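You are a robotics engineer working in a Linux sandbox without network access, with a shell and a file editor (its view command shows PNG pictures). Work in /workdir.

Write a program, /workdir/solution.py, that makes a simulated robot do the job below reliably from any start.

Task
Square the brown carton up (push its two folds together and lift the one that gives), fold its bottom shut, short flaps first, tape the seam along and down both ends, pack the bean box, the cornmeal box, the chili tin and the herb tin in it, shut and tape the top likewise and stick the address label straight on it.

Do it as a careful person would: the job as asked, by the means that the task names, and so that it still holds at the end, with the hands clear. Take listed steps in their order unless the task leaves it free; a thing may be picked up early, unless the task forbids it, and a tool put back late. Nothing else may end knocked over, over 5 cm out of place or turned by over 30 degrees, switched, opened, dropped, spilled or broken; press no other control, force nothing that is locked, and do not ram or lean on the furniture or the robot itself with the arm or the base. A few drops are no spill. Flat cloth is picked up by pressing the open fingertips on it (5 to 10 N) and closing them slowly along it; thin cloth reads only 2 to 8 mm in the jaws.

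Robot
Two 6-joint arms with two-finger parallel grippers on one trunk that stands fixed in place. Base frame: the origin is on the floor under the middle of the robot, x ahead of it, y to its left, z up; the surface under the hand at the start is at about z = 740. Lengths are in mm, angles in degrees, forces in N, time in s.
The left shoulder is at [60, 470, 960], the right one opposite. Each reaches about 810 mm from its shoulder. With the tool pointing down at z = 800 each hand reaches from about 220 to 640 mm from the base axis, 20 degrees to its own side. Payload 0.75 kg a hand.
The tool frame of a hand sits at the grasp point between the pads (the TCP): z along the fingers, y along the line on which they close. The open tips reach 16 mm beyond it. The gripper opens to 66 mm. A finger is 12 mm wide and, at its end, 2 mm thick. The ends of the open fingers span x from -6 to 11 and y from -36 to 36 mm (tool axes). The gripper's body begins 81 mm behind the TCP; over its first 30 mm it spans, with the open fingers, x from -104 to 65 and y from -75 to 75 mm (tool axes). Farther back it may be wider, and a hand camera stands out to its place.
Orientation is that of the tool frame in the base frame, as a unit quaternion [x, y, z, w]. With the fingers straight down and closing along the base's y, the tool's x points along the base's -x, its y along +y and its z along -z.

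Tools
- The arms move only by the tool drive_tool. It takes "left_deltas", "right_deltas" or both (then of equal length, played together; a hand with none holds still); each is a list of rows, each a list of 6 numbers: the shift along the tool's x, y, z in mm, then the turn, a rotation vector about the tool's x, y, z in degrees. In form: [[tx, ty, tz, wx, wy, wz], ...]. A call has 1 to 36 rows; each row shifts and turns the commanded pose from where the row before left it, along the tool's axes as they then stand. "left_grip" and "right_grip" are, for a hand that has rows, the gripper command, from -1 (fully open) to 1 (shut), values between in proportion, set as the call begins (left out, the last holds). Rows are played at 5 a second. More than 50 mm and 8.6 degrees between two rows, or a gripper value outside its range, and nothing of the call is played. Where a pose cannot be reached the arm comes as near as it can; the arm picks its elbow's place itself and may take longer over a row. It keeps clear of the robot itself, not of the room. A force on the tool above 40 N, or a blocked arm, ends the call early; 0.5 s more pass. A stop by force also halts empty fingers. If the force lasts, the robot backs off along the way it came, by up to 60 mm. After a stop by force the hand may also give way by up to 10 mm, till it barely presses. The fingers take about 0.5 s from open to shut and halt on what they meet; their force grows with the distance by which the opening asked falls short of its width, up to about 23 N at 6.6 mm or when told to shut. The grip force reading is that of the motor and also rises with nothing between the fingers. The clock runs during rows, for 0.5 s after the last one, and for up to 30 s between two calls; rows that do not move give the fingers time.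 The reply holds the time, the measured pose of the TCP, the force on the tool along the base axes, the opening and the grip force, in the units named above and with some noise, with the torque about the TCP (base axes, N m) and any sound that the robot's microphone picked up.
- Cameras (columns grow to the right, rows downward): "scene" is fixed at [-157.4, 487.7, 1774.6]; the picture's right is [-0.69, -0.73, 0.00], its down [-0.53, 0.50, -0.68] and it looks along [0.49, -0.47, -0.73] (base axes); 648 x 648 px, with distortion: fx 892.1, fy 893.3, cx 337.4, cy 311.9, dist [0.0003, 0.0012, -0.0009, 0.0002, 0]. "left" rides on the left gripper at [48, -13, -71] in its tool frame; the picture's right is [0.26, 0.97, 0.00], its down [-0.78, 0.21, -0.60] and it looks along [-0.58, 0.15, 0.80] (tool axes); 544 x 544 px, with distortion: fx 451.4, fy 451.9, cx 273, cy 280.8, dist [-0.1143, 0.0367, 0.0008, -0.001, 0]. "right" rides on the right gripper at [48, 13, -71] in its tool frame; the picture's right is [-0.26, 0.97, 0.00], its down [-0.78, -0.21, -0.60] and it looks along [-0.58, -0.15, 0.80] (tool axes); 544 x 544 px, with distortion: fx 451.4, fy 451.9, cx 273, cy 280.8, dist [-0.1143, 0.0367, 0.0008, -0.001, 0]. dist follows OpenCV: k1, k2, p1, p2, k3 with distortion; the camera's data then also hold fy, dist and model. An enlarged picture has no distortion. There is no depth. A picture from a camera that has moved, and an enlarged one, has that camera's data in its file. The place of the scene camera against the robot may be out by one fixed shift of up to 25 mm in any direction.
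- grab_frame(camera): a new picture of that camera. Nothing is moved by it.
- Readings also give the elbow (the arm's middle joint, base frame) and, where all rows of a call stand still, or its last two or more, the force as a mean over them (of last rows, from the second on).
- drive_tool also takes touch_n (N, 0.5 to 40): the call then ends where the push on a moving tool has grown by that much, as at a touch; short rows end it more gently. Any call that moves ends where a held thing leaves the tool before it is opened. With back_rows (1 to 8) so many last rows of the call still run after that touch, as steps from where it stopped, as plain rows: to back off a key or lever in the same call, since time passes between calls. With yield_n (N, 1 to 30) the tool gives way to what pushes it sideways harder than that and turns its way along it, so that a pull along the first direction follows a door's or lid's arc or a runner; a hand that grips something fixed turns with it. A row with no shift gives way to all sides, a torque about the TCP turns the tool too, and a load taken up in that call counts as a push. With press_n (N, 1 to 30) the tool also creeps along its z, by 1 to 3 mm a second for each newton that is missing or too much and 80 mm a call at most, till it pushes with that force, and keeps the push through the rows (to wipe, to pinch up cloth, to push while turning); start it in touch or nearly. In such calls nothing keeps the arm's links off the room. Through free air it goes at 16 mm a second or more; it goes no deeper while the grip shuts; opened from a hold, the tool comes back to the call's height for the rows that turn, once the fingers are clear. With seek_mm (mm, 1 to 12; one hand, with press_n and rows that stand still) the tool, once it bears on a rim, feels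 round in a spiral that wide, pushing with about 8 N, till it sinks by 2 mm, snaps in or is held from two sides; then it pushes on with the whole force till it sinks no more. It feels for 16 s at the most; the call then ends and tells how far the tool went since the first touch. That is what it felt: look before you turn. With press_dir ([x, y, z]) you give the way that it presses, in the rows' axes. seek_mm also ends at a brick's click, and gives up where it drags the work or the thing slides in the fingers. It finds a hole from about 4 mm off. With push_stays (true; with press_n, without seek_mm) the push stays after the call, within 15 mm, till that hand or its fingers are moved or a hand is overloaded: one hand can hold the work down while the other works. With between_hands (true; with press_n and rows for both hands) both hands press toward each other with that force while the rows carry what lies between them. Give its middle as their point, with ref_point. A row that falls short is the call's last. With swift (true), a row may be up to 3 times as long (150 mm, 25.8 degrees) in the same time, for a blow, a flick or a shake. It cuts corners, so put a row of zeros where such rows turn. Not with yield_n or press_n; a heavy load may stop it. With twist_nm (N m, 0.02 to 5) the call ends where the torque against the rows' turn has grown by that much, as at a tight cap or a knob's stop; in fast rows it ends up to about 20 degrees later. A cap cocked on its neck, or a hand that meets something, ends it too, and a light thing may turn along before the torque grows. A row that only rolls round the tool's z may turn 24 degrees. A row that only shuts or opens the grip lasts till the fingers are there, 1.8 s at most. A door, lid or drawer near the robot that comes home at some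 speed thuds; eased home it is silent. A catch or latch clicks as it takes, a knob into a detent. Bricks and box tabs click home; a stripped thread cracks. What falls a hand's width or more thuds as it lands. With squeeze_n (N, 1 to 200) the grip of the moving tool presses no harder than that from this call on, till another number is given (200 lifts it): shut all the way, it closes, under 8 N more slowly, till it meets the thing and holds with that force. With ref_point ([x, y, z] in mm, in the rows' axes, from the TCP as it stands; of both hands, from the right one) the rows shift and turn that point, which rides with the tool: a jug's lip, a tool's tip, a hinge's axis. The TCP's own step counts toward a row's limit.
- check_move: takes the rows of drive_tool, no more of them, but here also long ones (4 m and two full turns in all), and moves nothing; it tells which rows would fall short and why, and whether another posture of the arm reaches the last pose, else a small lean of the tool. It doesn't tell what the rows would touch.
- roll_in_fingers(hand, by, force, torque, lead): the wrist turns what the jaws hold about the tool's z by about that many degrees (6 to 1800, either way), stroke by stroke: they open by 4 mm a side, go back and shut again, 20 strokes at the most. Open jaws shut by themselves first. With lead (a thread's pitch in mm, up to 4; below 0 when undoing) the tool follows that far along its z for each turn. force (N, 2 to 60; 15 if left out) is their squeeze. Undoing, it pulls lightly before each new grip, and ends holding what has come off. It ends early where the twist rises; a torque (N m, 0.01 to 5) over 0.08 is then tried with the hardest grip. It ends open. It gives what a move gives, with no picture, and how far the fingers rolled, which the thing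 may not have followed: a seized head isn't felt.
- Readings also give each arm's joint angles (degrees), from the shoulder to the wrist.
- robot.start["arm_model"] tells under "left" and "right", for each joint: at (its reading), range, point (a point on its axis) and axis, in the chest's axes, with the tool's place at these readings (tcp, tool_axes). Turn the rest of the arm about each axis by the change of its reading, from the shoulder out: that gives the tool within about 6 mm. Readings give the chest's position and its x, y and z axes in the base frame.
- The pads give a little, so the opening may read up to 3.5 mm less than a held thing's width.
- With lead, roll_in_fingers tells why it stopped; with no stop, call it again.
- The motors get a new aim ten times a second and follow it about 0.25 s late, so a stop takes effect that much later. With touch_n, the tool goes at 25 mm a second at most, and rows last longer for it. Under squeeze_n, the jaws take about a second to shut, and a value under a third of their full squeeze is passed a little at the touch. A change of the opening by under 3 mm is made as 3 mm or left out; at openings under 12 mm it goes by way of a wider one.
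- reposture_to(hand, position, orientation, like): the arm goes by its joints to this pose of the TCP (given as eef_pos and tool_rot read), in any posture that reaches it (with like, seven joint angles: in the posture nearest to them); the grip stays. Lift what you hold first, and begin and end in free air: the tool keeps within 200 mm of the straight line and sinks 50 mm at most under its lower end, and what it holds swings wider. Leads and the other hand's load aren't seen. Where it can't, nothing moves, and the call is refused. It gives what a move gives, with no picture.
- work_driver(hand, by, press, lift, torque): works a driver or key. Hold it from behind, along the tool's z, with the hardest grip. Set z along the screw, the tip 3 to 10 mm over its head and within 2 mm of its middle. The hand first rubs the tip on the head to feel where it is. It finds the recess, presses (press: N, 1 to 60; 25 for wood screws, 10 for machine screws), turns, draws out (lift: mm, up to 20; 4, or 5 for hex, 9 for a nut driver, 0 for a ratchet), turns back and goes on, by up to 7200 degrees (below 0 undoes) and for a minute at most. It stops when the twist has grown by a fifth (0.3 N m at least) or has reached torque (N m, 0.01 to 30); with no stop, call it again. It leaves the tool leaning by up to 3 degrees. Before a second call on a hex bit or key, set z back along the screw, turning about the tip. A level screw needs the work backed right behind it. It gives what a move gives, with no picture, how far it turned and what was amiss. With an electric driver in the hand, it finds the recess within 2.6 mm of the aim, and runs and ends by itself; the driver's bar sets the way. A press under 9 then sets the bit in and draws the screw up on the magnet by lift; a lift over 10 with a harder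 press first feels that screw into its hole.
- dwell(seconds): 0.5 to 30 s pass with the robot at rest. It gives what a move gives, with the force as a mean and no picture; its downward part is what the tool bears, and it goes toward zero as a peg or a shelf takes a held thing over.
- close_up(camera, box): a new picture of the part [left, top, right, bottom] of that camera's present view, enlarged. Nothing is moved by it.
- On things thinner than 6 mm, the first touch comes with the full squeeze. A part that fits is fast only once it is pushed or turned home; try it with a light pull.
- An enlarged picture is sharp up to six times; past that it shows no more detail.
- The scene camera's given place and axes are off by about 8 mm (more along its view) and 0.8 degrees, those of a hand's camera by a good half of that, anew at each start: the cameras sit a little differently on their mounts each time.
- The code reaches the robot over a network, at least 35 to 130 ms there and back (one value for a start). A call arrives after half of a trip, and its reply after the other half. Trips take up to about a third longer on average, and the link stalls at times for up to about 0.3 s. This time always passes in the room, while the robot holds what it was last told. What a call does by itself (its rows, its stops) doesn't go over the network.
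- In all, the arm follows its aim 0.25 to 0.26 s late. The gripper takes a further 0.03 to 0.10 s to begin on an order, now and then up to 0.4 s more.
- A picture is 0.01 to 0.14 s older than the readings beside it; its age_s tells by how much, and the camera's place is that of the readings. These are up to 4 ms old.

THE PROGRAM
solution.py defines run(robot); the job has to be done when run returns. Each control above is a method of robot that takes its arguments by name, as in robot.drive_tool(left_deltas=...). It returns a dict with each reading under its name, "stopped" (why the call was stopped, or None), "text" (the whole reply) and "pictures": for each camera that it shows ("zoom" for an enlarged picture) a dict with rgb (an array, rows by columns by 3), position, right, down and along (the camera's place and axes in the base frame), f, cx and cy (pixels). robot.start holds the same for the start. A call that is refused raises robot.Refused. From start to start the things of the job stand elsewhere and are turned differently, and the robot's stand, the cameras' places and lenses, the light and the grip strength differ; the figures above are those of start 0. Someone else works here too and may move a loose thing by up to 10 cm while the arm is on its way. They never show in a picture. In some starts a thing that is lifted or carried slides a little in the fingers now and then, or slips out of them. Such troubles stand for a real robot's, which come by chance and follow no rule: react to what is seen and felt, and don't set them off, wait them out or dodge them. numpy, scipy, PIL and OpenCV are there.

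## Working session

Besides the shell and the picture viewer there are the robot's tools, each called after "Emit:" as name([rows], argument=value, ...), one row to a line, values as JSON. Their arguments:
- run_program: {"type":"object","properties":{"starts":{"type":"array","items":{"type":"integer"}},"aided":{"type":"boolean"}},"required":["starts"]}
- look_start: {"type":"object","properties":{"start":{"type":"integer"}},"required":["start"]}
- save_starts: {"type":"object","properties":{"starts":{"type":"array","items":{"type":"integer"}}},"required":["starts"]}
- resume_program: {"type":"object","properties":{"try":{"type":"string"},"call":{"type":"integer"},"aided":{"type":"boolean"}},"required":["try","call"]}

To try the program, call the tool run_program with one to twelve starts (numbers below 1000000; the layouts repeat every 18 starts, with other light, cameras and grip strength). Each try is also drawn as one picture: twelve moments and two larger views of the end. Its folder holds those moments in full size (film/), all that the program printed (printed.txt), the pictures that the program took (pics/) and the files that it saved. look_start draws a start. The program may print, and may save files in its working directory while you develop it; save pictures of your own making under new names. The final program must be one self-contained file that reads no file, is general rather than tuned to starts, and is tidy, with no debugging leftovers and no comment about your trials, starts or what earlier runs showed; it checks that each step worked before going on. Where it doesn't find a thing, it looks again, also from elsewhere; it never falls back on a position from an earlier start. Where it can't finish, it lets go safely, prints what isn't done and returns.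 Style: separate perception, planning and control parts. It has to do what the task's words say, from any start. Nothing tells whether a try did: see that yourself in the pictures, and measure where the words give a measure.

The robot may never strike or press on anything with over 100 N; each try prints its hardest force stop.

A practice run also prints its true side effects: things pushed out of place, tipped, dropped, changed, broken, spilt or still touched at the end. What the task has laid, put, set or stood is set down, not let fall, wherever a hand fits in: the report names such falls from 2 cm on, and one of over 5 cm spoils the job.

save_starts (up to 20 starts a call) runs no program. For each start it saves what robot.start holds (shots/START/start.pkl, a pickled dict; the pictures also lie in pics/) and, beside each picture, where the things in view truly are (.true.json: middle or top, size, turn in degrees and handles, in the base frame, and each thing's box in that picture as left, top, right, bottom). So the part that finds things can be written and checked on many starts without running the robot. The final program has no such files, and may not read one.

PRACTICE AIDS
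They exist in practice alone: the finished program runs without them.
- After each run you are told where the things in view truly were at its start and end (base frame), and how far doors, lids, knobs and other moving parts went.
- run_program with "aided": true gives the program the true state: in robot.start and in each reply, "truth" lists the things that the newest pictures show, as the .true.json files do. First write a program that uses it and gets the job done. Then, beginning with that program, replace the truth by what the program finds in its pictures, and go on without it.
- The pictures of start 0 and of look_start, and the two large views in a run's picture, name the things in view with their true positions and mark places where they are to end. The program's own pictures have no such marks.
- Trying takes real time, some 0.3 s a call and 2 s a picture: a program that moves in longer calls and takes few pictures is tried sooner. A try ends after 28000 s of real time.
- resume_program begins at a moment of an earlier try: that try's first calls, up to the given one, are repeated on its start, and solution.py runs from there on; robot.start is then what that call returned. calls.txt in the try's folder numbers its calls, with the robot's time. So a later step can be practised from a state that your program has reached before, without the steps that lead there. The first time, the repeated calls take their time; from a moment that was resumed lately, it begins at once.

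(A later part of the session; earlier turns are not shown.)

```bash
cd /workdir; cat parts/00_head.py parts/10_geometry.py parts/20_arm.py parts/30_things.py
```

```text
"""Squares a carton up, tapes its bottom, packs it, tapes its top and labels it.

The file has five parts: geometry, models (of the arms and of the things), perception, planning and control; the
job that uses them comes last. Lengths are in mm, angles in degrees and forces in N, all in the base frame.
"""
import itertools
from collections import namedtuple

import cv2
import numpy as np
from scipy import ndimage, sparse
from scipy.sparse.csgraph import dijkstra
from scipy.spatial import cKDTree
from scipy.spatial.transform import Rotation


class Trouble(Exception):
    """A step did not go as planned."""
# ======================================================================================================================
# Geometry
# ======================================================================================================================

X, Y, Z = np.eye(3)


def vec(*parts):
    return np.array(parts, float)


def norm(v):
    return np.linalg.norm(v, axis=-1)


def unit(v):
    v = np.asarray(v, float)
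    return v / np.maximum(norm(v), 1e-12)[..., None]


def sind(angle):
    return np.sin(np.radians(angle))


def cosd(angle):
    return np.cos(np.radians(angle))


def heading(v):
    return np.degrees(np.arctan2(v[1], v[0]))


def wrap(angle, period=360.0):
    return (angle + period / 2) % period - period / 2


def rot(axis, angle):
    """Rotation matrix about a unit axis; one for each angle where several are given."""
    x, y, z = axis
    skew = np.array([[0, -z, y], [z, 0, -x], [-y, x, 0]])
    angle = np.asarray(angle, float)[..., None, None]
    return np.eye(3) + sind(angle) * skew + (1 - cosd(angle)) * (skew @ skew)


def rotvec(matrix):
    return Rotation.from_matrix(matrix).as_rotvec(degrees=True)


def from_rotvec(v):
    return rot(unit(v), norm(v))


def axes(z, x=None, y=None):
    """The rotation with this z whose x (or y) lies nearest to the hint."""
    z = unit(z)
    x = np.cross(y, z) if x is None else np.asarray(x, float)
    x = unit(x - z * (x @ z))
    return np.stack([x, np.cross(z, x), z], 1)


def lean(toward, angle):
    """Straight down, swung by an angle toward a level direction."""
    return unit(toward) * sind(angle) - Z * cosd(angle)


class Pose:
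    """A rigid frame with origin p and axes R. With @ it carries another frame, or points, into its parent's axes."""

    def __init__(self, p=(0, 0, 0), R=None):
        self.p = np.array(p, float)
        self.R = np.eye(3) if R is None else np.array(R, float)

    def __matmul__(self, other):
        if isinstance(other, Pose):
            return Pose(self.p + self.R @ other.p, self.R @ other.R)
        return np.asarray(other, float) @ self.R.T + self.p

    x = property(lambda self: self.R[:, 0])
    y = property(lambda self: self.R[:, 1])
    z = property(lambda self: self.R[:, 2])
    yaw = property(lambda self: heading(self.x))

    def inv(self):
        return Pose(-self.R.T @ self.p, self.R.T)

    def moved(self, shift):
        return Pose(self.p + shift, self.R)

    def ahead(self, distance):
        return self.moved(self.z * distance)

    def turned(self, axis, angle, about=None):
        about = self.p if about is None else about
        turn = rot(axis, angle)
        return Pose(about + turn @ (self.p - about), turn @ self.R)

    def blend(self, other, share):
        return Pose(self.p + share * (other.p - self.p), self.R @ from_rotvec(share * rotvec(self.R.T @ other.R)))

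    def gap(self, other):
        """The distance and the angle to another frame."""
        cosine = (np.sum(self.R * other.R) - 1) / 2
        return norm(other.p - self.p), np.degrees(np.arccos(np.clip(cosine, -1, 1)))


def level(x, y, z, yaw=0.0):
    return Pose((x, y, z), rot(Z, yaw))


def nudge(six):
    """The frame for a shift and a rotation vector."""
    return Pose(six[:3], from_rotvec(six[3:6]))


class Box:
    """A block between two corners in a frame."""

    def __init__(self, frame, low, high):
        self.pose = frame @ Pose((vec(*low) + high) / 2)
        self.half = np.abs(vec(*high) - low) / 2

    def distance(self, points):
        """How far points lie outside; negative inside."""
        beyond = np.abs((points - self.pose.p) @ self.pose.R) - self.half
        return norm(np.maximum(beyond, 0)) + np.minimum(beyond.max(-1), 0)

    def corners(self):
        return self.pose @ (np.array(list(itertools.product((-1, 1), repeat=3))) * self.half)

    def balls(self, size=18):
        """Rows of centre and radius that fill the block."""
        radius = min(size, max(self.half.min(), 6))
        spans = [np.linspace(-s, s, int(np.ceil(s / radius)) + 1) for s in np.maximum(self.half - radius, 0)]
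        centres = self.pose @ np.array(list(itertools.product(*spans)))
        return np.c_[centres, np.full(len(centres), 1.15 * radius)]
# ======================================================================================================================
# Models: the arms
# ======================================================================================================================

HANDS = ("left", "right")
SIDE = {"left": 1, "right": -1}
OTHER = {"left": "right", "right": "left"}
JOINT_RANGE = np.array([[-175, 175], [-104, 70], [2, 178], [-175, 175], [-105, 126], [-175, 175]], float)
FULL_OPENING, GRASP_OPENING = 66.0, 62.0
FINGERTIP = vec(2.5, 0, 16)
FINGER_SLOPE = 0.293


class Chain:
    """Kinematics of one arm. Joint angles are the six that move, from the shoulder to the wrist."""

    UPPER, FORE, TOOL, CRANK = 305.9, 300.0, 200.0, 11.3

    def __init__(self, hand):
        self.sense = -SIDE[hand]
        self.shoulder = vec(60, 470 * SIDE[hand], 960)

    def links(self, q):
        """Elbow, wrist, tool point, tool axes and joint axes, for one posture or an array of them."""
        q = np.moveaxis(np.asarray(q, float), -1, 0)
        base = rot(Z, self.sense * q[0])
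        fore = base @ rot(Y, q[1] + q[2] - 90)
        bent = fore @ rot(X, self.sense * q[3]) @ rot(Y, q[4])
        tool = bent @ rot(X, self.sense * q[5]) @ rot(Y, 90)
        elbow = self.shoulder + (base @ rot(Y, q[1] + self.CRANK))[..., 2] * self.UPPER
        wrist = elbow + fore[..., 0] * self.FORE
        spins = [self.sense * base[..., 2], base[..., 1], base[..., 1],
                 self.sense * fore[..., 0], bent[..., 1], self.sense * bent[..., 0]]
        return elbow, wrist, wrist + tool[..., 2] * self.TOOL, tool, spins

    def pose(self, q):
        return Pose(*self.links(q)[2:4])

    def solve(self, pose, bend=1):
        """The elbow-up posture for a tool pose with the wrist bent one way; None out of reach."""
        span = pose.p - pose.z * self.TOOL - self.shoulder
        length = norm(span)
        if not 60 < length < self.UPPER + self.FORE - 1:
            return None
        slant = np.degrees(np.arccos(span[2] / length))
        upper, fore = (np.degrees(np.arccos((a * a + length ** 2 - b * b) / (2 * a * length)))
                       for a, b in ((self.UPPER, self.FORE), (self.FORE, self.UPPER)))
        m = (rot(Z, heading(span)) @ rot(Y, slant + fore - 90)).T @ pose.R @ rot(Y, -90)
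        wrist = np.degrees([self.sense * np.arctan2(bend * m[1, 0], -bend * m[2, 0]),
                            bend * np.arccos(np.clip(m[0, 0], -1, 1)),
                            self.sense * np.arctan2(bend * m[0, 1], bend * m[0, 2])])
        return vec(self.sense * heading(span), slant - upper - self.CRANK, upper + fore + self.CRANK, *wrist)

    def torques(self, q, force, point):
        """Joint torques (N m) of a force on the hand."""
        elbow, wrist, _, _, spins = self.links(q)
        pivots = np.array([self.shoulder, self.shoulder, elbow, wrist, wrist, wrist])
        return np.sum(np.cross(point - pivots, force) * spins, 1) / 1000

    def turn_over(self, first, last, point):
        """Postures from one bend of the wrist to the other that keep a point of the tool on a straight line."""
        ends, postures = [self.pose(q) @ point for q in (first, last)], [first]
        for share in np.linspace(0, 1, 13)[1:]:
            q = postures[-1] + (last - first) / 12
            for _ in range(4):
                now = self.pose(q) @ point
                slopes = 1000 * np.array([self.torques(q, way, now)[:3] for way in (X, Y, Z)])
                q[:3] += np.degrees(np.linalg.solve(slopes, ends[0] + share * (ends[1] - ends[0]) - now))
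            postures.append(q)
        return postures[1:]

    def own_weight(self, q):
        """Joint torques (N m) of the arm's own weight."""
        elbow, wrist, point, tool, _ = self.links(q)
        masses = ((7.8, self.shoulder + 0.68 * (elbow - self.shoulder), 2), (7.2, elbow + 0.7 * (wrist - elbow), 3),
                  (7.4, point + tool @ vec(-10, 0, -115), 6))
        return sum(self.torques(q, -weight * Z, at) * (np.arange(6) < joints) for weight, at, joints in masses)

    def balls(self, q, tool_balls):
        """Centres (postures, balls, 3) and radii of balls that cover the arm and what rides on the tool."""
        elbow, wrist, point, tool, _ = self.links(np.atleast_2d(q))
        centres = [self.shoulder + share * (elbow - self.shoulder) for share in (0.55, 0.8, 1.0)]
        centres += [elbow + share * (wrist - elbow) for share in np.linspace(0.15, 1, 7)]
        riding = point[:, None] + tool_balls[:, :3] @ tool.transpose(0, 2, 1)
        return np.concatenate([np.stack(centres, 1), riding], 1), np.r_[[48] * 3, [40] * 7, tool_balls[:, 3]]


def slack(q):
    """Degrees to the nearest joint limit, or to the straight wrist where the arm loses a freedom."""
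    if q is None:
        return -np.inf
    return min((q - JOINT_RANGE[:, 0]).min(), (JOINT_RANGE[:, 1] - q).min(), abs(q[4]) - 6, q[2] - 20)


def gripper_balls(hand, opening):
    """Rows of centre and radius, in tool axes, that cover the gripper."""
    finger = [(2.5 + side * x, y, z, radius) for side in (-1, 1) for x, y, z, radius in
              ((3, 2, 12, 4), (5, 3, 3, 6), (7, 5, -9, 8), (10, 8, -24, 10), (13, 11, -42, 13), (8, 10, -61, 13))]
    balls = [(x, side * (y + opening / 2), z, radius) for x, y, z, radius in finger for side in (-1, 1)]
    balls += [(0, y, -81, 17) for y in np.linspace(-60, 60, 7)]
    balls += [(48, -13 * SIDE[hand], -80, 19), (30, -8 * SIDE[hand], -92, 18), (-82, 0, -117, 28), (-48, 0, -125, 20),
              (-5, 0, -112, 33), (-5, 0, -148, 35)]
    return np.array(balls, float)


def camera_mount(hand):
    """The nominal frame of a hand's camera in tool axes."""
    side = SIDE[hand]
    return Pose((48, -13 * side, -71), axes((-0.58, 0.15 * side, 0.80), x=(0.26 * side, 0.97, 0)))
# ======================================================================================================================
# Models: the things
# ======================================================================================================================

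TABLE = 740.0
BASE = Pose()
TABLE_BLOCK, PLATFORM = Box(BASE, (150, -1200, 0), (1200, 1200, TABLE)), Box(BASE, (-500, -700, 0), (185, 700, 830))

FAR, LEFT, NEAR, RIGHT, TOP = range(5)
CARD, HALF_LENGTH, HALF_WIDTH, WALL, FLAP = 3.5, 110.0, 75.0, 101.0, 75.5
# Tape is heard to come off the gun once for each stretch of about this length; an end wall takes three of them.
TAPE_STRETCH, END_STRETCHES = 18.3, 3


class Carton:
    """The carton as panels. Its frame sits amid the rim that is worked on, z out of that end and x along the seam.

    corner is the angle between the walls (90 when square); upper and lower are the flaps' angles at that end and at
    the other one, 0 in line with their walls and 90 shut.
    """

    def __init__(self, pose, corner=90.0, upper=(0, 0, 0, 0), lower=(0, 0, 0, 0)):
        self.pose, self.corner, self.upper, self.lower = pose, corner, vec(*upper), vec(*lower)

    @classmethod
    def lying(cls, spot, corner):
        """On a long wall, whose middle and long edge the level frame spot gives, its bottom flaps toward -x."""
        middle = vec(-WALL / 2, -HALF_WIDTH * cosd(corner), CARD + HALF_WIDTH * sind(corner))
        return cls(spot @ Pose(middle, axes(-X, x=Y)), corner)

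    @classmethod
    def standing(cls, spot, corner, upper, upright):
        """On its shut bottom, or else on its top flaps, over the level frame spot."""
        height = WALL + (CARD / 2 if upright else FLAP)
        return cls(spot @ Pose(Z * height), corner, upper, [90 * upright] * 4)

    def wall(self, side):
        """The frame amid a wall's upper hinge: y along it, x outward. Also the wall's half length and its inset."""
        across = vec(cosd(self.corner), sind(self.corner), 0)
        out, middle, half, inset = ((np.cross(across, Z), X * HALF_LENGTH, HALF_WIDTH, CARD) if side in (FAR, NEAR)
                                    else (Y, across * HALF_WIDTH, HALF_LENGTH, 0))
        sign = 1 if side in (FAR, LEFT) else -1
        return self.pose @ Pose(sign * (middle + out * CARD / 2) - Z * inset, axes(Z, x=sign * out)), half, inset

    def hinge(self, side):
        return self.wall(side)[0]

    def flap(self, side, angle=None):
        frame, half, inset = self.wall(side)
        turn = Pose(R=rot(Y, -(self.upper[side] if angle is None else angle)))
        half -= 3 if inset else 1
        return Box(frame @ turn, (-CARD / 2, -half, 0), (CARD / 2, half, FLAP))

    def body(self):
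        """The walls, and the lower flaps with them."""
        panels = []
        for side in range(4):
            frame, half, inset = self.wall(side)
            depth = WALL - 2 * inset
            panels.append(Box(frame, (-CARD / 2, -half, -depth), (CARD / 2, half, 0)))
            half -= 3 if inset else 1
            panels.append(Box(frame @ Pose(-Z * depth, rot(Y, self.lower[side])), (-CARD / 2, -half, -FLAP),
                              (CARD / 2, half, 0)))
        return panels

    def blocks(self, without=()):
        return self.body() + [self.flap(side) for side in range(4) if side not in without]

    def solids(self):
        return [block.corners() for block in self.blocks()]

    def with_flaps(self, angles):
        """The same carton with the upper flaps of a dict at other angles."""
        return Carton(self.pose, self.corner, [angles.get(side, self.upper[side]) for side in range(4)], self.lower)


def rectangle(x, y, z, middle=(0, 0)):
    """Points round a level rectangle of these half sides."""
    along, across = np.arange(-x, x, 1.0), np.arange(-y, y, 1.0)
    sides = [(t, y) for t in along] + [(-t, -y) for t in along] + [(x, -t) for t in across] + [(-x, t) for t in across]
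    return np.c_[np.add(sides, middle), np.full(len(sides), z)]


def circle(radius, z, middle=(0, 0), count=90):
    angles = np.linspace(0, 360, count, endpoint=False)
    return np.c_[middle[0] + radius * cosd(angles), middle[1] + radius * sind(angles), np.full(count, z)]


# A kind of loose thing, in a level frame on the table: blocks that hold it, the marks of its top (tint, weight,
# points), the turn after which it looks the same, the cell that it is sought with and the least score of a find.
Kind = namedtuple("Kind", "blocks marks period cell least")
GOODS_HEIGHT, GOODS_WIDTH, LABEL_HEIGHT, GUN_HEIGHT = 40.0, 50.0, 75.5, 29.0


def goods_kind(hue, length):
    """A box or, as long as it is wide, a tin: a white top in a coloured frame."""
    def ring(inset):
        if length == GOODS_WIDTH:
            return circle(GOODS_WIDTH / 2 - inset, GOODS_HEIGHT)
        return rectangle(length / 2 - inset, GOODS_WIDTH / 2 - inset, GOODS_HEIGHT)

    marks = [(hue, 1, ring(1.5)), (hue, -0.8, ring(5.5)), ("bright", 0.6, ring(5.5)), ("bright", -0.6, ring(1.5))]
    block = (-length / 2, -GOODS_WIDTH / 2, 0), (length / 2, GOODS_WIDTH / 2, GOODS_HEIGHT)
    return Kind([block], marks, 0 if length == GOODS_WIDTH else 180, 2.5, 0.55)


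GOODS = {"bean box": goods_kind("blue", 105), "cornmeal box": goods_kind("yellow", 105),
         "chili tin": goods_kind("red", 50), "herb tin": goods_kind("green", 50)}

# The label on its feeder: the frame lies under the label's middle, x from its free end toward the feeder.
LABEL = Kind([((-36, -61, 0), (87, 61, LABEL_HEIGHT)), ((-57, -38, LABEL_HEIGHT - 4), (0, 38, LABEL_HEIGHT))],
             [("bright", 1, rectangle(55, 36, LABEL_HEIGHT)), ("bright", -0.7, rectangle(59, 40, LABEL_HEIGHT)),
              ("bright", -0.6, rectangle(46, 49, LABEL_HEIGHT, (26, 0))[46 + 46:])], 360, 3.0, 0.2)

# The tape gun on its side: the frame lies under the roller, x from the handle toward the roller, y toward the roll.
HANDLE, ROLL = (-230, 32.6), (-108.5, 58)
GUN = Kind([((-295, 21, 13), (-165, 44, 45)), ((-165, 3, 0), (-53, 113, 58)), ((-60, -12, 0), (12, 45, 58))],
           [("red", 1, rectangle(62, 8, 45, HANDLE)), ("red", -0.5, rectangle(68, 14, 45, HANDLE)),
            ("red", 1, circle(33, 56, ROLL)), ("red", -1, circle(41, 56, ROLL))], 360, 4.0, 0.6)

# The flat carton, in the frame of Carton.lying.
FLAT = Kind([((-126, -262, 0), (126, 112, 12))],
            [("brown", 1, rectangle(120, 180, 8, (0, -75))), ("brown", -1, rectangle(133, 192, 8, (0, -75)))], 180, 6.0, 0.4)


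KINDS = {**GOODS, "label": LABEL, "tape gun": GUN, "flat carton": FLAT}

# Until the table has been seen, all of it counts as laden, and its far side as walled off.
UNSEEN = [Box(BASE, (150, -1200, 0), (1200, 1200, 835)), Box(Pose((570, 0, TABLE), rot(Y, 12)), (0, -900, 0), (300, 900, 340))]


def blocks_of(kind, spot):
    return [Box(spot, low, high) for low, high in kind.blocks]


class Scene:
    """What is known of the room: fixed blocks, the spot of each loose thing on the table, and the opened carton."""

    def __init__(self):
        self.fixed, self.spots, self.carton, self.bare = UNSEEN, {}, None, None

    def blocks(self, without=()):
        """All that is in the way, but for the named things; "table" and "carton" may be named too."""
        blocks = [PLATFORM] + self.fixed + ([] if "table" in without else [TABLE_BLOCK])
        blocks += [block for name, spot in self.spots.items() if name not in without for block in blocks_of(KINDS[name], spot)]
        return blocks if self.carton is None or "carton" in without else blocks + self.carton.blocks()
```

```bash
cd /workdir; cat parts/50_routes.py parts/55_moves.py parts/57_choices.py
```

```text
# ======================================================================================================================
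# Planning: room for the arms
# ======================================================================================================================

class Space:
    """The free room of one arm among blocks and beside the other arm."""

    MARGIN = 22.0

    def __init__(self, arm, blocks, other=None, opening=None):
        self.arm, self.blocks = arm, blocks
        self.tool = arm.tool_balls(opening)
        self.other = None if other is None else other.chain.balls(other.q, other.tool_balls())

    def clearances(self, postures):
        centres, radii = self.arm.chain.balls(postures, self.tool)
        room = np.min([block.distance(centres) for block in self.blocks], 0)
        if self.other is not None:
            others, sizes = self.other[0][0], self.other[1]
            squares = np.sum(centres ** 2, -1)[..., None] + np.sum(others ** 2, -1) - 2 * centres @ others.T
            room = np.minimum(room, (np.sqrt(np.maximum(squares, 0)) - sizes - 8).min(-1))
        return (room - radii).min(-1)

    def rate(self, poses, enough=MARGIN):
        """How well a run of tool poses can be done: the least of clearance and joint slack, capped at enough."""
        postures = [self.arm.chain.solve(pose) for pose in poses]
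        least = min(map(slack, postures))
        if least < 0 or np.abs(np.diff(postures, axis=0)).max(initial=0) > 130:
            return -1000.0
        reach = min(200 - q[2] for q in postures), min(q[2] - 22 for q in postures)
        return min(enough, 3 * least, 3 * min(reach), self.clearances(postures).min())

    def route(self, goal):
        """Postures to go through, by the joints, from the arm's aim to a goal posture."""
        start, chain = self.arm.q, self.arm.chain
        ends = self.clearances([start, goal])
        nodes = [start, goal]
        for q, rise, back in itertools.product((start, goal), (0, 40, 110, 200), (0, 60)):
            nodes.append(chain.solve(chain.pose(q).ahead(-back).moved(Z * rise)) if rise or back else None)
        chance = np.random.default_rng(0)
        for _ in range(4):
            for share in chance.random(25):
                nodes.append(start + share * (goal - start) + chance.normal(size=6) * (22, 18, 18, 30, 22, 35) - 18 * np.eye(6)[1])
            nodes = nodes[:2] + [q for q in nodes[2:] if slack(q) > 2 and q[4] > 0]
            way = self.search(np.array(nodes), ends)
            if way is not None:
                return way
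        raise Trouble(f"no free way for the {self.arm.hand} arm")

    def search(self, nodes, ends):
        """The shortest chain of free legs from the first node to the second, testing legs only as they are needed."""
        weights = vec(8, 8, 7, 3, 3.5, 1.5)
        lengths = norm((nodes[:, None] - nodes) * weights)

        def free(postures):
            away = norm((postures[:, None] - nodes[:2]) * weights)
            return self.clearances(postures) >= np.minimum(self.MARGIN, (ends - 2 + 0.08 * away).min(1))

        usable = free(nodes)
        costs, passed = (lengths + 60) * np.outer(usable, usable), set()
        for _ in range(150):
            total, before = dijkstra(costs, indices=1, return_predecessors=True)
            if not np.isfinite(total[0]):
                return None
            way = [0]
            while way[-1] != 1:
                way.append(before[way[-1]])
            for a, b in zip(way, way[1:]):
                if (a, b) not in passed and not free(np.linspace(nodes[a], nodes[b], int(lengths[a, b] / 16) + 2)).all():
                    costs[a, b] = costs[b, a] = 0
                    break
                passed.add((a, b))
            else:
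                return list(nodes[way[1:]])
        return None
# ======================================================================================================================
# Planning: tool poses for each kind of move
# ======================================================================================================================

def tip_at(point, R, offset=(0, 0, 0)):
    """The tool pose that puts the shut fingers' tip, or a point at an offset from it, on a point."""
    return Pose(point - R @ (FINGERTIP + offset), R)


def pressing(pose, force):
    return Push(pose, np.asarray(force, float), pose @ FINGERTIP)


def gazes(hand, target, azimuth, tilt, distance):
    """Tool poses that show a target to the hand's camera from about one direction, each with its cost."""
    for swing, nod, farther, roll in itertools.product((0, -25, 25), (0, -12, 12, 24), (0, -60, 60), range(0, 360, 30)):
        along = lean(rot(Z, azimuth + swing) @ X, tilt + nod)
        camera = Pose(target - along * (distance + farther), axes(along, x=rot(Z, roll) @ X) @ rot(X, -8))
        yield abs(swing) + 2 * abs(nod) + abs(farther) / 2, camera @ camera_mount(hand).inv()


def goods_grasp(turn, slant, depth):
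    """The hand across a box or tin, in that thing's frame, slanted along it."""
    return tip_at(Z * (GOODS_HEIGHT - depth), rot(Z, turn) @ rot(Y, slant) @ axes(-Z, y=Y))


def hover(grasp):
    """Short of a grasp, where the hand's camera shows the thing between the fingers."""
    return grasp @ Pose((30, 0, -90))


def flat_drag(spot, along, turn):
    """The shut right hand upright on the flat carton, at a place between its folds."""
    return tip_at(spot @ vec(0, along, 2 * CARD), spot.R @ axes(lean(Y, 6), x=rot(Z, turn) @ X))


def fold_stop(spot, corner):
    """The shut left hand with its tip on the table against the left fold; it leans out as the wall rises."""
    R = spot.R @ axes(lean(-Y, np.interp(corner, (40, 85), (27, 42))), x=-X)
    return tip_at(spot @ vec(0, HALF_LENGTH + 2, 1), R)


def right_fold(spot, corner):
    return spot @ vec(0, -HALF_LENGTH - 2 * HALF_WIDTH * cosd(corner), CARD + 2 * HALF_WIDTH * sind(corner))


def fold_hook(spot, corner):
    """The open right hand with its outer finger behind the right fold."""
    hang = np.interp(corner, (12, 45), (0, 6))
    return tip_at(right_fold(spot, corner) - Z * hang, spot.R @ axes(lean(Y, 15), x=-X), (0, -FULL_OPENING / 2, 0))


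def top_drag(spot, corner):
    """The open right hand with its inner fingertip on the lying tube's upper wall."""
    R = spot.R @ axes(lean(Y, np.interp(corner, (88, 108), (4, -4))), x=-X)
    return tip_at(right_fold(spot, corner) + spot.R @ vec(0, 63, CARD), R, (0, FULL_OPENING / 2 + 1, 0))


def flap_pinch(tube):
    """The right hand on the lying tube's right short flap, in the carton's frame."""
    R = axes(-Z * sind(38) + Y * cosd(38), y=X)
    return tip_at(tube.pose.inv() @ (tube.hinge(NEAR) @ vec(0, 0, FLAP - 18)), R)


def turning_up(tube, goal):
    """Frames that take the carton from lying to standing. Its far edge stays on the table while its weight would skew it."""
    middle, frames = Pose(-Z * WALL / 2), []
    first, last = (tube.pose @ middle).p, (goal.pose @ middle).p
    for share in np.linspace(0, 1, 13)[1:]:
        R = rot(Z, share * wrap(goal.pose.yaw - tube.pose.yaw)) @ tube.pose.R @ rot(X, 90 * share)
        frame = Pose(first + share * (last - first), R) @ middle.inv()
        lowest = np.vstack(Carton(frame, tube.corner).solids())[:, 2].min()
        frames.append(frame.moved(Z * (TABLE + np.interp(share, (0.65, 0.85), (-1, 15)) - lowest)))
    return frames


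def finger_back(point, toward, angle, overhang, roll):
    """The shut hand, leaning toward a level direction, with its lower finger's back on a point short of the tip."""
    R = axes(lean(toward, angle), x=roll * np.cross(toward, Z))
    under = -unit(toward) * cosd(angle) - Z * sind(angle)
    return tip_at(point - under * (FINGER_SLOPE * overhang + 2), R, (0, 0, -overhang))


def flap_pull(carton, side, angle, sense, roll, depth, slant=46):
    """The hand that draws a flap toward itself, inward (sense 1) or outward (-1): over its edge, then on its face."""
    hinge = carton.hinge(side)
    flap = hinge @ Pose(R=rot(Y, -sense * angle))
    toward = rot(Z, np.interp(angle, (50, 90), (-15, 0)) * (side == NEAR)) @ (sense * hinge.x)
    if angle <= 62:
        return finger_back(flap @ vec(2 * sense, 0, FLAP) - Z * depth, toward, slant, 25, roll)
    return finger_back(flap @ vec(sense, 0, FLAP - 25) - Z * depth, toward,
                       np.interp(angle, (62, 90, 120), (slant, 30, 5)), 0, roll)


def flap_push(carton, side, angle, depth):
    """The hand that pushes a long flap shut from outside."""
    along, roll = (-40, 1) if side == LEFT else (25, -1)
    edge = carton.hinge(side) @ Pose(R=rot(Y, -angle)) @ vec(2, 0, FLAP) + carton.pose.x * along
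    return finger_back(edge - Z * depth, -carton.hinge(side).x, np.interp(angle, (0, 30, 60, 85), (86, 78, 72, 66)),
                       np.interp(angle, (0, 50, 85), (25, 22, 12)), roll)


def short_flap_hold(carton, height):
    """The open right hand with one fingertip on each short flap."""
    R = carton.pose.R @ rot(Z, 10) @ axes(lean(X, 22), x=Y)
    return tip_at(carton.pose @ vec(46, -27, height), R, (0, np.sign(R[2, 1]) * (FULL_OPENING / 2 + 1), 0))


def straddle(carton, along, height):
    """The open left hand with one fingertip on each long flap."""
    toward = carton.pose.R @ rot(Z, -30 if along < 0 else -60) @ X
    return tip_at(carton.pose @ vec(along, 0, CARD / 2 + height), axes(lean(toward, 45), x=-toward), (5.5, 0, 0))


# The tool in the gun's frame: as it takes the handle, and amid the few degrees that the held gun can swing through.
GUN_GRASP = Pose((-184, 32.6, -9), axes(lean(X, 30), x=-X))
GUN_HELD = Pose((-185, 33.5, -12), axes(lean(X, 32.5), x=-X))
GUN_WEIGHT, GUN_CENTRE, ROLLER = 4.4, vec(-120, 45, 0), 12.0
# For each face that is taped: how steeply the handle stands, and how far the gun has swung sideways by then.
GUN_STANCES = {FAR: (92, 9), TOP: (76, -4), NEAR: (20, -3)}


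def gun_at(carton, face, along, height, force=(0, 0)):
    """The hand that holds the roller on the seam's line, for a face of the carton.

    force is the roller's push along the seam and upward. The gun rocks in the fingers under it, so the hand turns on by as
    much. It also leans a little to the side from which the pressed roller rights itself.
    """
    pitch, swung = GUN_STANCES[face]
    R = rot(Z, (carton.corner - 90) * (face != TOP)) @ axes(-Y, x=X * cosd(pitch) - Z * sind(pitch)) @ rot(Y, 2)
    gun = carton.pose @ Pose((along, -swung, height), R)
    hand, push = gun @ GUN_HELD, carton.pose.R @ vec(force[0], 0, force[1])
    torque = (np.cross(gun.p - hand.p, push) + np.cross(gun @ GUN_CENTRE - hand.p, GUN_WEIGHT * Z)) @ hand.z / 1000
    return Push(hand.turned(hand.z, np.sign(torque) * np.interp(abs(torque), (0, 0.55, 1.3), (0, 3.5, 17))), push, gun.p)


def wall_clamp(spot, hand, gap, roll):
    """The shut hand with its tip low on a long wall of the carton that stands on a spot; roll turns it about itself."""
    out = SIDE[hand] * Y
    R = spot.R @ axes(-out * cosd(12) - Z * sind(12), x=X * sind(roll) - Z * cosd(roll))
    return tip_at(spot @ (out * (HALF_WIDTH + CARD + gap) + Z * (FLAP + 13)), R)


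def label_pinch(frame, along, height):
    """The left hand on the label's free end, closing across its faces; frame lies amid the label."""
    return tip_at(frame @ vec(along, 0, height), frame.R @ rot(Y, 36) @ rot(Z, -15) @ axes(X, y=Z))
# ======================================================================================================================
# Planning: where the work is done
# ======================================================================================================================

Sites = namedtuple("Sites", "flat tube station")


def gap_between(blocks, others):
    balls = np.vstack([block.balls(10) for block in blocks])
    return min((other.distance(balls[:, :3]) - balls[:, 3]).min() for other in others)


def rate_squaring(spaces, flat, tube):
    """How well the carton can be opened from one spot and bent over and picked up at another."""
    lying = Carton.lying(tube, 90)
    runs = (("left", [fold_stop(flat, 2), fold_stop(flat, 45), fold_stop(tube, 88)]),
            ("right", [fold_hook(flat, 2), fold_hook(flat, 45), fold_hook(tube, 88), top_drag(tube, 90), top_drag(tube, 135)]),
            ("right", [lying.pose @ flap_pinch(lying)]))
    shapes = Carton.lying(flat, 2).blocks() + Carton.lying(tube, 135).blocks()
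    return min(gap_between(shapes, spaces["left"].blocks), *(spaces[hand].rate(poses) for hand, poses in runs))


def rate_station(spaces, spot):
    """How well the standing carton can be shut, taped and turned over on a spot."""
    top, bottom = (Carton.standing(spot, 90, (0,) * 4, upright) for upright in (True, False))
    turn = (12, 90, 0), (0, 90, 0), (0, 180, 110), (0, 270, 0), (12, 270, 0)
    runs = [(hand, [wall_clamp(spot.moved(Z * rise), hand, gap, roll) for gap, roll, rise in turn]) for hand in HANDS]
    for carton in (top, bottom):
        runs += [("left", [straddle(carton, -65, 0)]), ("left", [flap_push(carton, LEFT, angle, 0) for angle in (0, 40, 85)]),
                 ("right", [flap_push(carton, RIGHT, angle, 0) for angle in (0, 40, 85)]),
                 ("right", [gun_at(carton, *place).pose for place in ((FAR, 140, -48), (FAR, 140, 40), (TOP, -110, 15))])]
    return min(gap_between(top.body(), spaces["left"].blocks), *(spaces[hand].rate(poses) for hand, poses in runs))


def choose_sites(spaces, found):
    """The spots for the flat carton, the lying tube and the standing carton that leave the arms most room."""
    def merit(flat, tube):
        effort = 0 if flat is found else 6 + norm(flat.p - level(395, -120, TABLE).p) / 30 + abs(flat.yaw) / 5
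        return min(rate_squaring(spaces, flat, tube), 12) - effort - abs(tube.p[1] + 200) / 20

    flats = [level(x, y, TABLE, yaw) for x in (385, 400, 415) for y in (-200, -175, -150, -120, -90) for yaw in (0, -8)]
    pairs = [(flat, flat.moved(flat.y * (y - flat.p[1]))) for flat in flats + [found] * int(abs(found.yaw) < 13)
             for y in (-180, -200, -220) if y < flat.p[1] + 5]
    stations = [level(x, y, TABLE, yaw) for x in (380, 390) for y in (-100, -115, -130, -145, -160) for yaw in (-8, -2)]
    station = max(stations, key=lambda spot: min(rate_station(spaces, spot), 15) - abs(spot.p[1] + 115) / 20)
    return Sites(*max(pairs, key=lambda pair: merit(*pair)), station)


def working_room(sites, found):
    """Blocks on the table that have to be free of goods."""
    room = [Box(found.blend(sites.flat, share), (-140, -275, 0), (140, 125, 50)) for share in np.linspace(0, 1, 4)]
    room += [Box(sites.flat, (-40, 0, 0), (40, HALF_LENGTH + 130, 50)), Box(sites.tube, (-140, -150, 0), (140, HALF_LENGTH + 65, 50))]
    return room + [Box(sites.station, (-160, -125, 0), (160, 125, 50)), Box(sites.station, (-55, 0, 0), (55, HALF_WIDTH + 135, 50))]


def free_places(scene, name, room):
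    """Spots on the bare table where a box or tin stands clear of the room and of all else, the nearest first."""
    kind, now = GOODS[name], scene.spots[name]
    length, width = kind.blocks[0][1][:2]
    rim = rectangle(length, width, GOODS_HEIGHT / 2)[::10]
    spots = [level(x, y, TABLE, yaw) for x, y in scene.bare[scene.bare.sum(1) % 20 == 0]
             for yaw in (range(0, 180, 30) if kind.period else [0])]
    points = np.array([spot @ rim for spot in spots])
    free = cKDTree(scene.bare).query(points[..., :2])[0].max(1) < 7.5
    free &= points[..., 0].min(1) > 285
    for blocks, margin in ((room, 2), (scene.blocks((name, "table", "flat carton")), 32)):
        for block in blocks:
            free &= block.distance(points).min(1) > margin
    return sorted(itertools.compress(spots, free), key=lambda spot: norm(spot.p - now.p) + abs(wrap(spot.yaw - now.yaw, 180)) / 2)


def rate_pick(space, grasp):
    return space.rate([hover(grasp), grasp.ahead(-40), grasp, grasp.moved(Z * 70)], 12)


def goods_grasps(name, slants=(0, 12, -12, 24, -24, 36, -36)):
    return [goods_grasp(turn, slant, 20) for slant in slants for turn in range(0, 360, GOODS[name].period or 30)]


def plan_shift(spaces, name, spot, places):
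    """A hand, its grasp and the first of the places that it can take a box or tin to; None if there is none."""
    rated = [(rate_pick(spaces[hand], spot @ grasp), hand, grasp) for grasp in goods_grasps(name) for hand in HANDS]
    options = [option for option in rated if option[0] > 6] or [option for option in rated if option[0] > -2]
    for place in places if options else ():
        for (_, hand, grasp), turn in itertools.product(options, range(0, 360, GOODS[name].period or 90)):
            turned, chain = place.turned(Z, turn), spaces[hand].arm.chain
            first, last = chain.solve(spot @ grasp), chain.solve(turned @ grasp)
            if slack(last) > 3 and abs(last[5] - first[5]) < 150 and rate_pick(spaces[hand], turned @ grasp) > 9:
                return hand, grasp, turned
    return None


def within_reach(space, places, grasps):
    """Those of the places where a hand can take a thing with one of the grasps."""
    return (place for place in places if any(rate_pick(space, place @ grasp) > 9 for grasp in grasps))
```

```bash
cd /workdir; cat parts/60_control.py parts/65_skills.py
```

```text
# ======================================================================================================================
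# Control
# ======================================================================================================================

Push = namedtuple("Push", "pose force point")
Load = namedtuple("Load", "balls weight centre")


class Stopped(Trouble):
    """The robot ended a move early."""


class Arm:
    """One arm: its calibration, where it is meant to be, and the command that gets its soft joints there."""

    GIVE = vec(0.77, 0.29, 0.29, 0.85, 0.45, 1.0)
    SAG = vec(0, 0.135, 0.16, 0.85, 0.55, 1.0)
    FRICTION = vec(0.2, 0.43, 0.44, 0.22, 0.1, 0.3)

    def __init__(self, hand):
        self.hand = hand
        self.nominal, self.chain = Chain(hand), Chain(hand)
        self.offsets, self.mount = np.zeros(6), Pose()
        self.q = self.command = self.load = None
        self.opening = FULL_OPENING
        self.strain, self.lead, self.trim = np.zeros((3, 6))
        self.adrift = True

    @property
    def aim(self):
        return self.chain.pose(self.q)

    def tool_balls(self, opening=None):
        balls = gripper_balls(self.hand, self.opening if opening is None else opening)
        return balls if self.load is None else np.r_[balls, self.load.balls]

    def waypoint(self, goal, before):
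        """Joint angles and the strain beyond them for a Pose, a Push or a posture."""
        if isinstance(goal, np.ndarray):
            return np.r_[goal, np.zeros(6)]
        q = self.chain.solve(goal.pose if isinstance(goal, Push) else goal, np.sign(before[4]))
        if slack(q) < -3:
            raise Trouble(f"a pose is out of the {self.hand} arm's reach")
        strain = self.GIVE * self.chain.torques(q, goal.force, goal.point) if isinstance(goal, Push) else np.zeros(6)
        return np.r_[q, strain]

    def between(self, first, last, straight, count):
        """Waypoints after the first up to the last, along a straight line of the tool or of the joints."""
        shares = np.arange(1, count + 1) / count
        points = first + shares[:, None] * (last - first)
        if straight:
            start, end = self.chain.pose(first[:6]), self.chain.pose(last[:6])
            points[:, :6] = [self.waypoint(start.blend(end, share), first)[:6] for share in shares]
        return points

    def setting(self, q):
        """The joint command that holds a true posture against the weight of the arm and of its load."""
        sag = self.SAG * self.chain.own_weight(q)
        if self.load is not None:
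            sag += self.GIVE * self.chain.torques(q, -self.load.weight * Z, self.chain.pose(q) @ self.load.centre)
        return q - self.offsets - sag + self.trim

    def order(self, point):
        """Takes a waypoint on as the aim; gives the pose to command, with a lead against the joints' friction."""
        self.lead = np.clip(self.lead + 4 * (point[:6] - self.q), -self.FRICTION, self.FRICTION)
        self.q, self.strain = point[:6], point[6:]
        return self.nominal.pose(self.setting(self.q) + self.strain + self.lead)

    def row_to(self, command):
        step = self.command.inv() @ command
        self.command = command
        return np.r_[step.p, rotvec(step.R)].tolist()


class Hands:
    """Moves both arms in calibrated coordinates and keeps the newest readings."""

    ROWS, ROW_SHIFT, ROW_TURN = 36, 48.0, 8.3

    def __init__(self, robot):
        self.robot, self.reply = robot, robot.start
        self.arms = {hand: Arm(hand) for hand in HANDS}
        self.sounds = ""
        for hand in HANDS:
            self.adopt(hand)

    def joints_read(self, hand):
        return np.delete(vec(*self.reply[hand + "_joint angles"]), 2)

    def joints(self, hand):
        return self.joints_read(hand) + self.arms[hand].offsets

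    def pose(self, hand):
        return self.arms[hand].chain.pose(self.joints(hand))

    def force(self, hand):
        return vec(*self.reply[hand + "_ft_force"])

    def opening(self, hand):
        return self.reply[hand + "_opening"]

    def heard(self, sound):
        return sound in str(self.reply.get("heard"))

    def call(self, tool, **arguments):
        try:
            self.reply = getattr(self.robot, tool)(**arguments)
        except self.robot.Refused as refusal:
            raise Trouble(f"{tool} was refused: {refusal}") from refusal
        self.sounds += str(self.reply.get("heard") or "") + " "
        return self.reply

    def adopt(self, hand):
        """Goes on from where the arm is read to be, when its command is not known."""
        arm = self.arms[hand]
        arm.q, arm.command, arm.adrift = self.joints(hand), arm.nominal.pose(self.joints_read(hand)), True
        arm.strain, arm.lead, arm.trim = np.zeros((3, 6))

    def anchor(self, hand, q=None):
        """Goes by the joints to a posture in free air, which also makes the command known again."""
        arm = self.arms[hand]
        q = arm.q if q is None else q
        setting = arm.setting(q)
        command = arm.nominal.pose(setting)
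        self.call("reposture_to", hand=hand, position=command.p.tolist(), like=np.insert(setting, 2, 0).tolist(),
                  orientation=Rotation.from_matrix(command.R).as_quat().tolist())
        arm.q, arm.command, arm.adrift = q, command, False
        arm.strain, arm.lead = np.zeros((2, 6))

    def move(self, goals, step=30.0, turn=6.0, hold=0, opening=None, **options):
        """Takes each named hand through its goals, both in step: straight to a Pose or Push, by joints to a posture.

        A row goes no farther than step and turn; hold adds still rows; opening gives hands a new opening at the start.
        """
        goals = {hand: way if isinstance(way, list) else [way] for hand, way in goals.items()}
        tracks = {hand: [np.r_[self.arms[hand].q, self.arms[hand].strain]] for hand in goals}
        for leg in range(max(map(len, goals.values()))):
            legs, count = {}, 1
            for hand, way in goals.items():
                arm, goal, first = self.arms[hand], way[min(leg, len(way) - 1)], tracks[hand][-1]
                legs[hand] = first, arm.waypoint(goal, first), not isinstance(goal, np.ndarray)
                probe = np.r_[[first], arm.between(*legs[hand], 4)]
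                poses = [arm.chain.pose(point[:6] + point[6:]) for point in probe]
                shift, angle = 4 * np.max([a.gap(b) for a, b in zip(poses, poses[1:])], 0)
                swing = 4 * np.abs(np.diff(probe[:, :6], axis=0)).max()
                count = max(count, int(np.ceil(max(shift / step, angle / turn, swing / 12) - 0.01)))
            for hand in goals:
                tracks[hand] += list(self.arms[hand].between(*legs[hand], count))
        for hand, track in tracks.items():
            if np.abs(np.diff(np.array(track)[:, :6], axis=0)).max() > 60:
                raise Trouble(f"the {hand} wrist would have to turn over on the way")
        self.play({hand: track[1:] + track[-1:] * hold for hand, track in tracks.items()}, opening or {}, options)

    def play(self, tracks, opening, options):
        rows = {hand: [] for hand in tracks}
        for points in zip(*tracks.values()):
            orders = {hand: self.arms[hand].order(point) for hand, point in zip(tracks, points)}
            sizes = [vec(*self.arms[hand].command.gap(order)) / (self.ROW_SHIFT, self.ROW_TURN)
                     for hand, order in orders.items()]
            for parts in range(int(np.max(sizes)) + 1, 0, -1):
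                for hand, order in orders.items():
                    rows[hand].append(self.arms[hand].row_to(self.arms[hand].command.blend(order, 1 / parts)))
        for hand, width in opening.items():
            self.arms[hand].opening = width
            options[hand + "_grip"] = 1 - 2 * width / FULL_OPENING
        for start in range(0, len(next(iter(rows.values()))), self.ROWS):
            reply = self.call("drive_tool", **{hand + "_deltas": rows[hand][start:start + self.ROWS] for hand in rows},
                              **options)
            why = reply["stopped"] or next((key for key in reply if "out of reach" in key), None)
            if why:
                for hand in tracks:
                    self.adopt(hand)
                raise Stopped(why)
        if "press_n" in options:
            for hand in tracks:
                self.adopt(hand)

    def grip(self, hand, width, **options):
        """Opens or shuts a hand where it is; gives the opening reached."""
        arm = self.arms[hand]
        self.play({hand: [np.r_[arm.q, arm.strain]] * 4}, {hand: width}, options)
        return self.opening(hand)

    def withdraw(self, hand, shift):
        """Shifts a hand from where it is read to be."""
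        self.move({hand: self.pose(hand).moved(shift)})

    def settle(self, *hands):
        """Takes out what the joints fall short by in free air."""
        for _ in range(2):
            errors = {hand: self.joints(hand) - self.arms[hand].q for hand in hands}
            if all(self.pose(hand).gap(self.arms[hand].aim)[0] < 1.2 for hand in hands):
                return
            for hand, error in errors.items():
                arm, off = self.arms[hand], np.abs(error) > 0.08
                arm.trim = np.clip(arm.trim - 0.8 * error * off, -1, 1)
                arm.lead = np.where(off, -np.sign(error) * arm.FRICTION, arm.lead)
            self.move({hand: self.arms[hand].q for hand in hands}, hold=1)
# ======================================================================================================================
# Skills: perception, planning and control joined
# ======================================================================================================================

PARKED = vec(-10, -20, 120, 0, 60, 0)
OVERVIEWS = {"left": [(27, 8, 84, -20, 104, -48), (33, 16, 75, 14, 110, 20), (28, 42, 31, 26, 106, 81),
                      (46, 40, 36, 25, 109, 69), (42, 41, 37, 25, 86, 86)],
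             "right": [(-37, 15, 73, 2, 113, -23), (-6, 16, 75, -3, 114, -22), (18, 21, 68, 8, 115, 5),
                       (56, 35, 45, -24, 110, -85)]}
# Postures that differ in every joint while the camera stays on the table.
CALIBRATION_POSTURES = {
    "left": [(-6, 32, 86, 66, 98, 57), (45, 45, 30, 27, 69, 43), (21, 38, 63, 47, 76, 130), (31, -26, 157, 131, 28, 24),
             (28, 40, 31, 4, 116, -94), (93, 36, 74, -66, 94, -107), (74, 50, 55, -91, 48, -119),
             (91, -2, 123, -70, 53, -147), (78, 62, 38, -75, 84, -18), (54, 24, 105, 165, 15, -103)],
    "right": [(27, 47, 65, 67, 76, 55), (39, 46, 30, 28, 103, 19), (75, 54, 48, -52, 101, 59), (76, 7, 148, -91, 80, 23),
              (66, 58, 43, -76, 107, -62), (74, 15, 128, -100, 54, -158), (87, 48, 47, -57, 79, -160),
              (-30, 10, 127, 66, 63, -116), (-17, 19, 125, 79, 72, -83), (17, -25, 136, 86, 20, 47)]}
# Where each kind of thing is sought: the middle of a square and half its side.
SEARCH = {**dict.fromkeys(GOODS, (level(450, 100, TABLE), 330)), "label": (level(500, 120, TABLE), 220),
          "tape gun": (level(540, -580, TABLE), 240), "flat carton": (level(400, -160, TABLE), 250)}


class Worker:
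    """Moves about the scene, looks at it and carries small things."""

    def __init__(self, robot):
        self.hands, self.scene = Hands(robot), Scene()
        self.arms = self.hands.arms
        self.casts = dict.fromkeys(HANDS, np.zeros(2))

    def space(self, hand, without=(), opening=None):
        return Space(self.arms[hand], self.scene.blocks(without), self.arms[OTHER[hand]], opening)

    def spaces(self, without=()):
        """The room of each arm while the other one is out of its way."""
        return {hand: Space(self.arms[hand], self.scene.blocks(without), opening=GRASP_OPENING) for hand in HANDS}

    def travel(self, hand, goal, opening=None, without=()):
        """Goes round all that is in the way to a tool pose or a posture."""
        arm = self.arms[hand]
        q = arm.chain.solve(goal) if isinstance(goal, Pose) else goal
        if slack(q) < -1:
            raise Trouble(f"a pose is out of the {hand} arm's reach")
        if arm.adrift:
            self.hands.anchor(hand)
        way = self.space(hand, without, opening).route(q)
        self.hands.move({hand: way}, step=40, turn=7.5, opening=None if opening is None else {hand: opening})

    def park(self, *hands):
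        for hand in hands:
            if np.abs(self.arms[hand].q - PARKED).max() > 5:
                self.travel(hand, PARKED)

    def snap(self, hand):
        picture = self.hands.robot.grab_frame(camera=hand)["pictures"][hand]
        view = View(picture, hand, self.hands.joints_read(hand), self.hands.opening(hand))
        view.cast = self.casts[hand]
        view.place(self.hands.pose(hand), self.arms[hand].mount)
        other = self.arms[OTHER[hand]]
        centres, radii = other.chain.balls(self.hands.joints(other.hand), other.tool_balls())
        view.hide(centres[0], radii)
        return view

    def look(self, hand, target, azimuth, tilt, distance):
        """A view of a point from about one direction, in the handiest posture that has room."""
        arm, space, options = self.arms[hand], self.space(hand, opening=FULL_OPENING), []
        for cost, pose in gazes(hand, target, azimuth, tilt, distance):
            q = arm.chain.solve(pose)
            if slack(q) > 4:
                options.append((cost + norm((q - arm.q) * (1, 1, 1, 0.5, 0.5, 0.4)) / 4, q))
        for _, q in sorted(options, key=lambda option: option[0]):
            if space.clearances(q)[0] > Space.MARGIN:
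                self.travel(hand, q, FULL_OPENING)
                return self.snap(hand)
        raise Trouble(f"the {hand} hand has no room to look from")

    def tour(self, postures):
        """Views from each hand's postures, one hand after the other."""
        views = []
        for hand in HANDS:
            self.park(OTHER[hand])
            for q in postures[hand]:
                self.travel(hand, vec(*q), FULL_OPENING)
                views.append(self.snap(hand))
        return views

    def survey(self):
        """Calibrates arms and cameras on the marks of the scene, and finds all the things."""
        views = self.tour({hand: OVERVIEWS[hand] + CALIBRATION_POSTURES[hand] for hand in HANDS})
        self.park("right")
        errors, marks = calibrate(views)
        tops = marks[np.abs(marks[:, 2] - TABLE - GOODS_HEIGHT - 1) < 9, 2]
        rise = Z * (np.median(tops) - TABLE - GOODS_HEIGHT if len(tops) > 10 else 0)
        for hand, arm in self.arms.items():
            arm.offsets, arm.mount = errors[hand]
            arm.q, arm.chain.shoulder = arm.q + arm.offsets, arm.chain.shoulder - rise
            own = [view for view in views if view.hand == hand]
            self.casts[hand] = np.median([np.median(view.chroma()[view.open > 0], 0) for view in own], 0)
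            for view in own:
                view.cast = self.casts[hand]
                view.place(arm.chain.pose(view.joints + arm.offsets), arm.mount)
        for name, kind in KINDS.items():
            self.scene.spots[name] = find(views, kind, *SEARCH[name]) or self.seek(name)
        self.scene.fixed, self.scene.bare = [find_leaflet(marks - rise)], bare_places(views)

    def seek(self, name):
        """Looks the table over for a thing."""
        for postures in (OVERVIEWS, CALIBRATION_POSTURES):
            spot = find(self.tour(postures), KINDS[name], *SEARCH[name])
            if spot is not None:
                return spot
        raise Trouble(f"the {name} is not to be seen")

    def relocate(self, hand, name):
        """Finds a thing again that is not where it was last seen."""
        last = self.scene.spots[name]
        view = self.look(hand, last.p, -45 * SIDE[hand], 12, 400)
        self.scene.spots[name] = find([view], KINDS[name], last, 170) or self.seek(name)

    def verify(self, view, name):
        """Corrects a thing's spot from a near view; raises Trouble where it has been moved."""
        spot = find([view], KINDS[name], self.scene.spots[name], 15, 12)
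        if spot is None:
            self.relocate(view.hand, name)
            raise Trouble(f"the {name} was not where it had been")
        self.scene.spots[name] = spot
        return spot

    def pick(self, hand, name, grasp):
        """Lifts a box or tin off the table; grasp is the tool's pose in its frame."""
        self.travel(hand, hover(self.scene.spots[name] @ grasp), FULL_OPENING)
        pose = self.verify(self.snap(hand), name) @ grasp
        self.hands.move({hand: pose.ahead(-40)}, opening={hand: GRASP_OPENING})
        self.hands.settle(hand)
        self.hands.move({hand: pose}, step=12)
        self.hands.grip(hand, 0, squeeze_n=12)
        self.hands.move({hand: [pose.moved(Z * 15), pose.moved(Z * 70)]}, step=15)
        body = blocks_of(GOODS[name], grasp.inv())[0]
        self.arms[hand].load, self.arms[hand].opening = Load(body.balls(), 1.2, body.pose.p), GOODS_WIDTH
        self.check_hold(hand, name)

    def check_hold(self, hand, name):
        if not GOODS_WIDTH - 8 < self.hands.opening(hand) < GOODS_WIDTH + 4:
            self.arms[hand].load = None
            self.hands.grip(hand, FULL_OPENING)
            self.relocate(hand, name)
            raise Trouble(f"the {name} is not in the hand")

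    def set_down(self, hand, name, grasp, place):
        pose = place @ grasp
        self.travel(hand, pose.moved(Z * 70), without=[name])
        self.scene.spots[name] = place
        self.check_hold(hand, name)
        self.hands.move({hand: pose.moved(Z * 12)}, step=20)
        self.hands.move({hand: pose}, step=5)
        self.arms[hand].load = None
        self.hands.grip(hand, GRASP_OPENING)
        self.hands.move({hand: [pose.ahead(-40), hover(pose)]})

    def shift(self, name, places):
        """Takes a box or tin to one of the places; False if no hand can."""
        plan = plan_shift(self.spaces([name]), name, self.scene.spots[name], places)
        if plan is None:
            return False
        hand, grasp, place = plan
        self.park(OTHER[hand])
        self.pick(hand, name, grasp)
        self.set_down(hand, name, grasp, place)
        return True

    def hand_over(self, name, hand, grasps):
        """Takes a box or tin to where a hand can get it with one of the grasps; False if that cannot be done."""
        flat = blocks_of(FLAT, self.scene.spots["flat carton"]) if "flat carton" in self.scene.spots else []
        places = free_places(self.scene, name, [Box(block.pose, -block.half - 25, block.half + 25) for block in flat])
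        return self.shift(name, within_reach(self.spaces([name])[hand], places, grasps))
```

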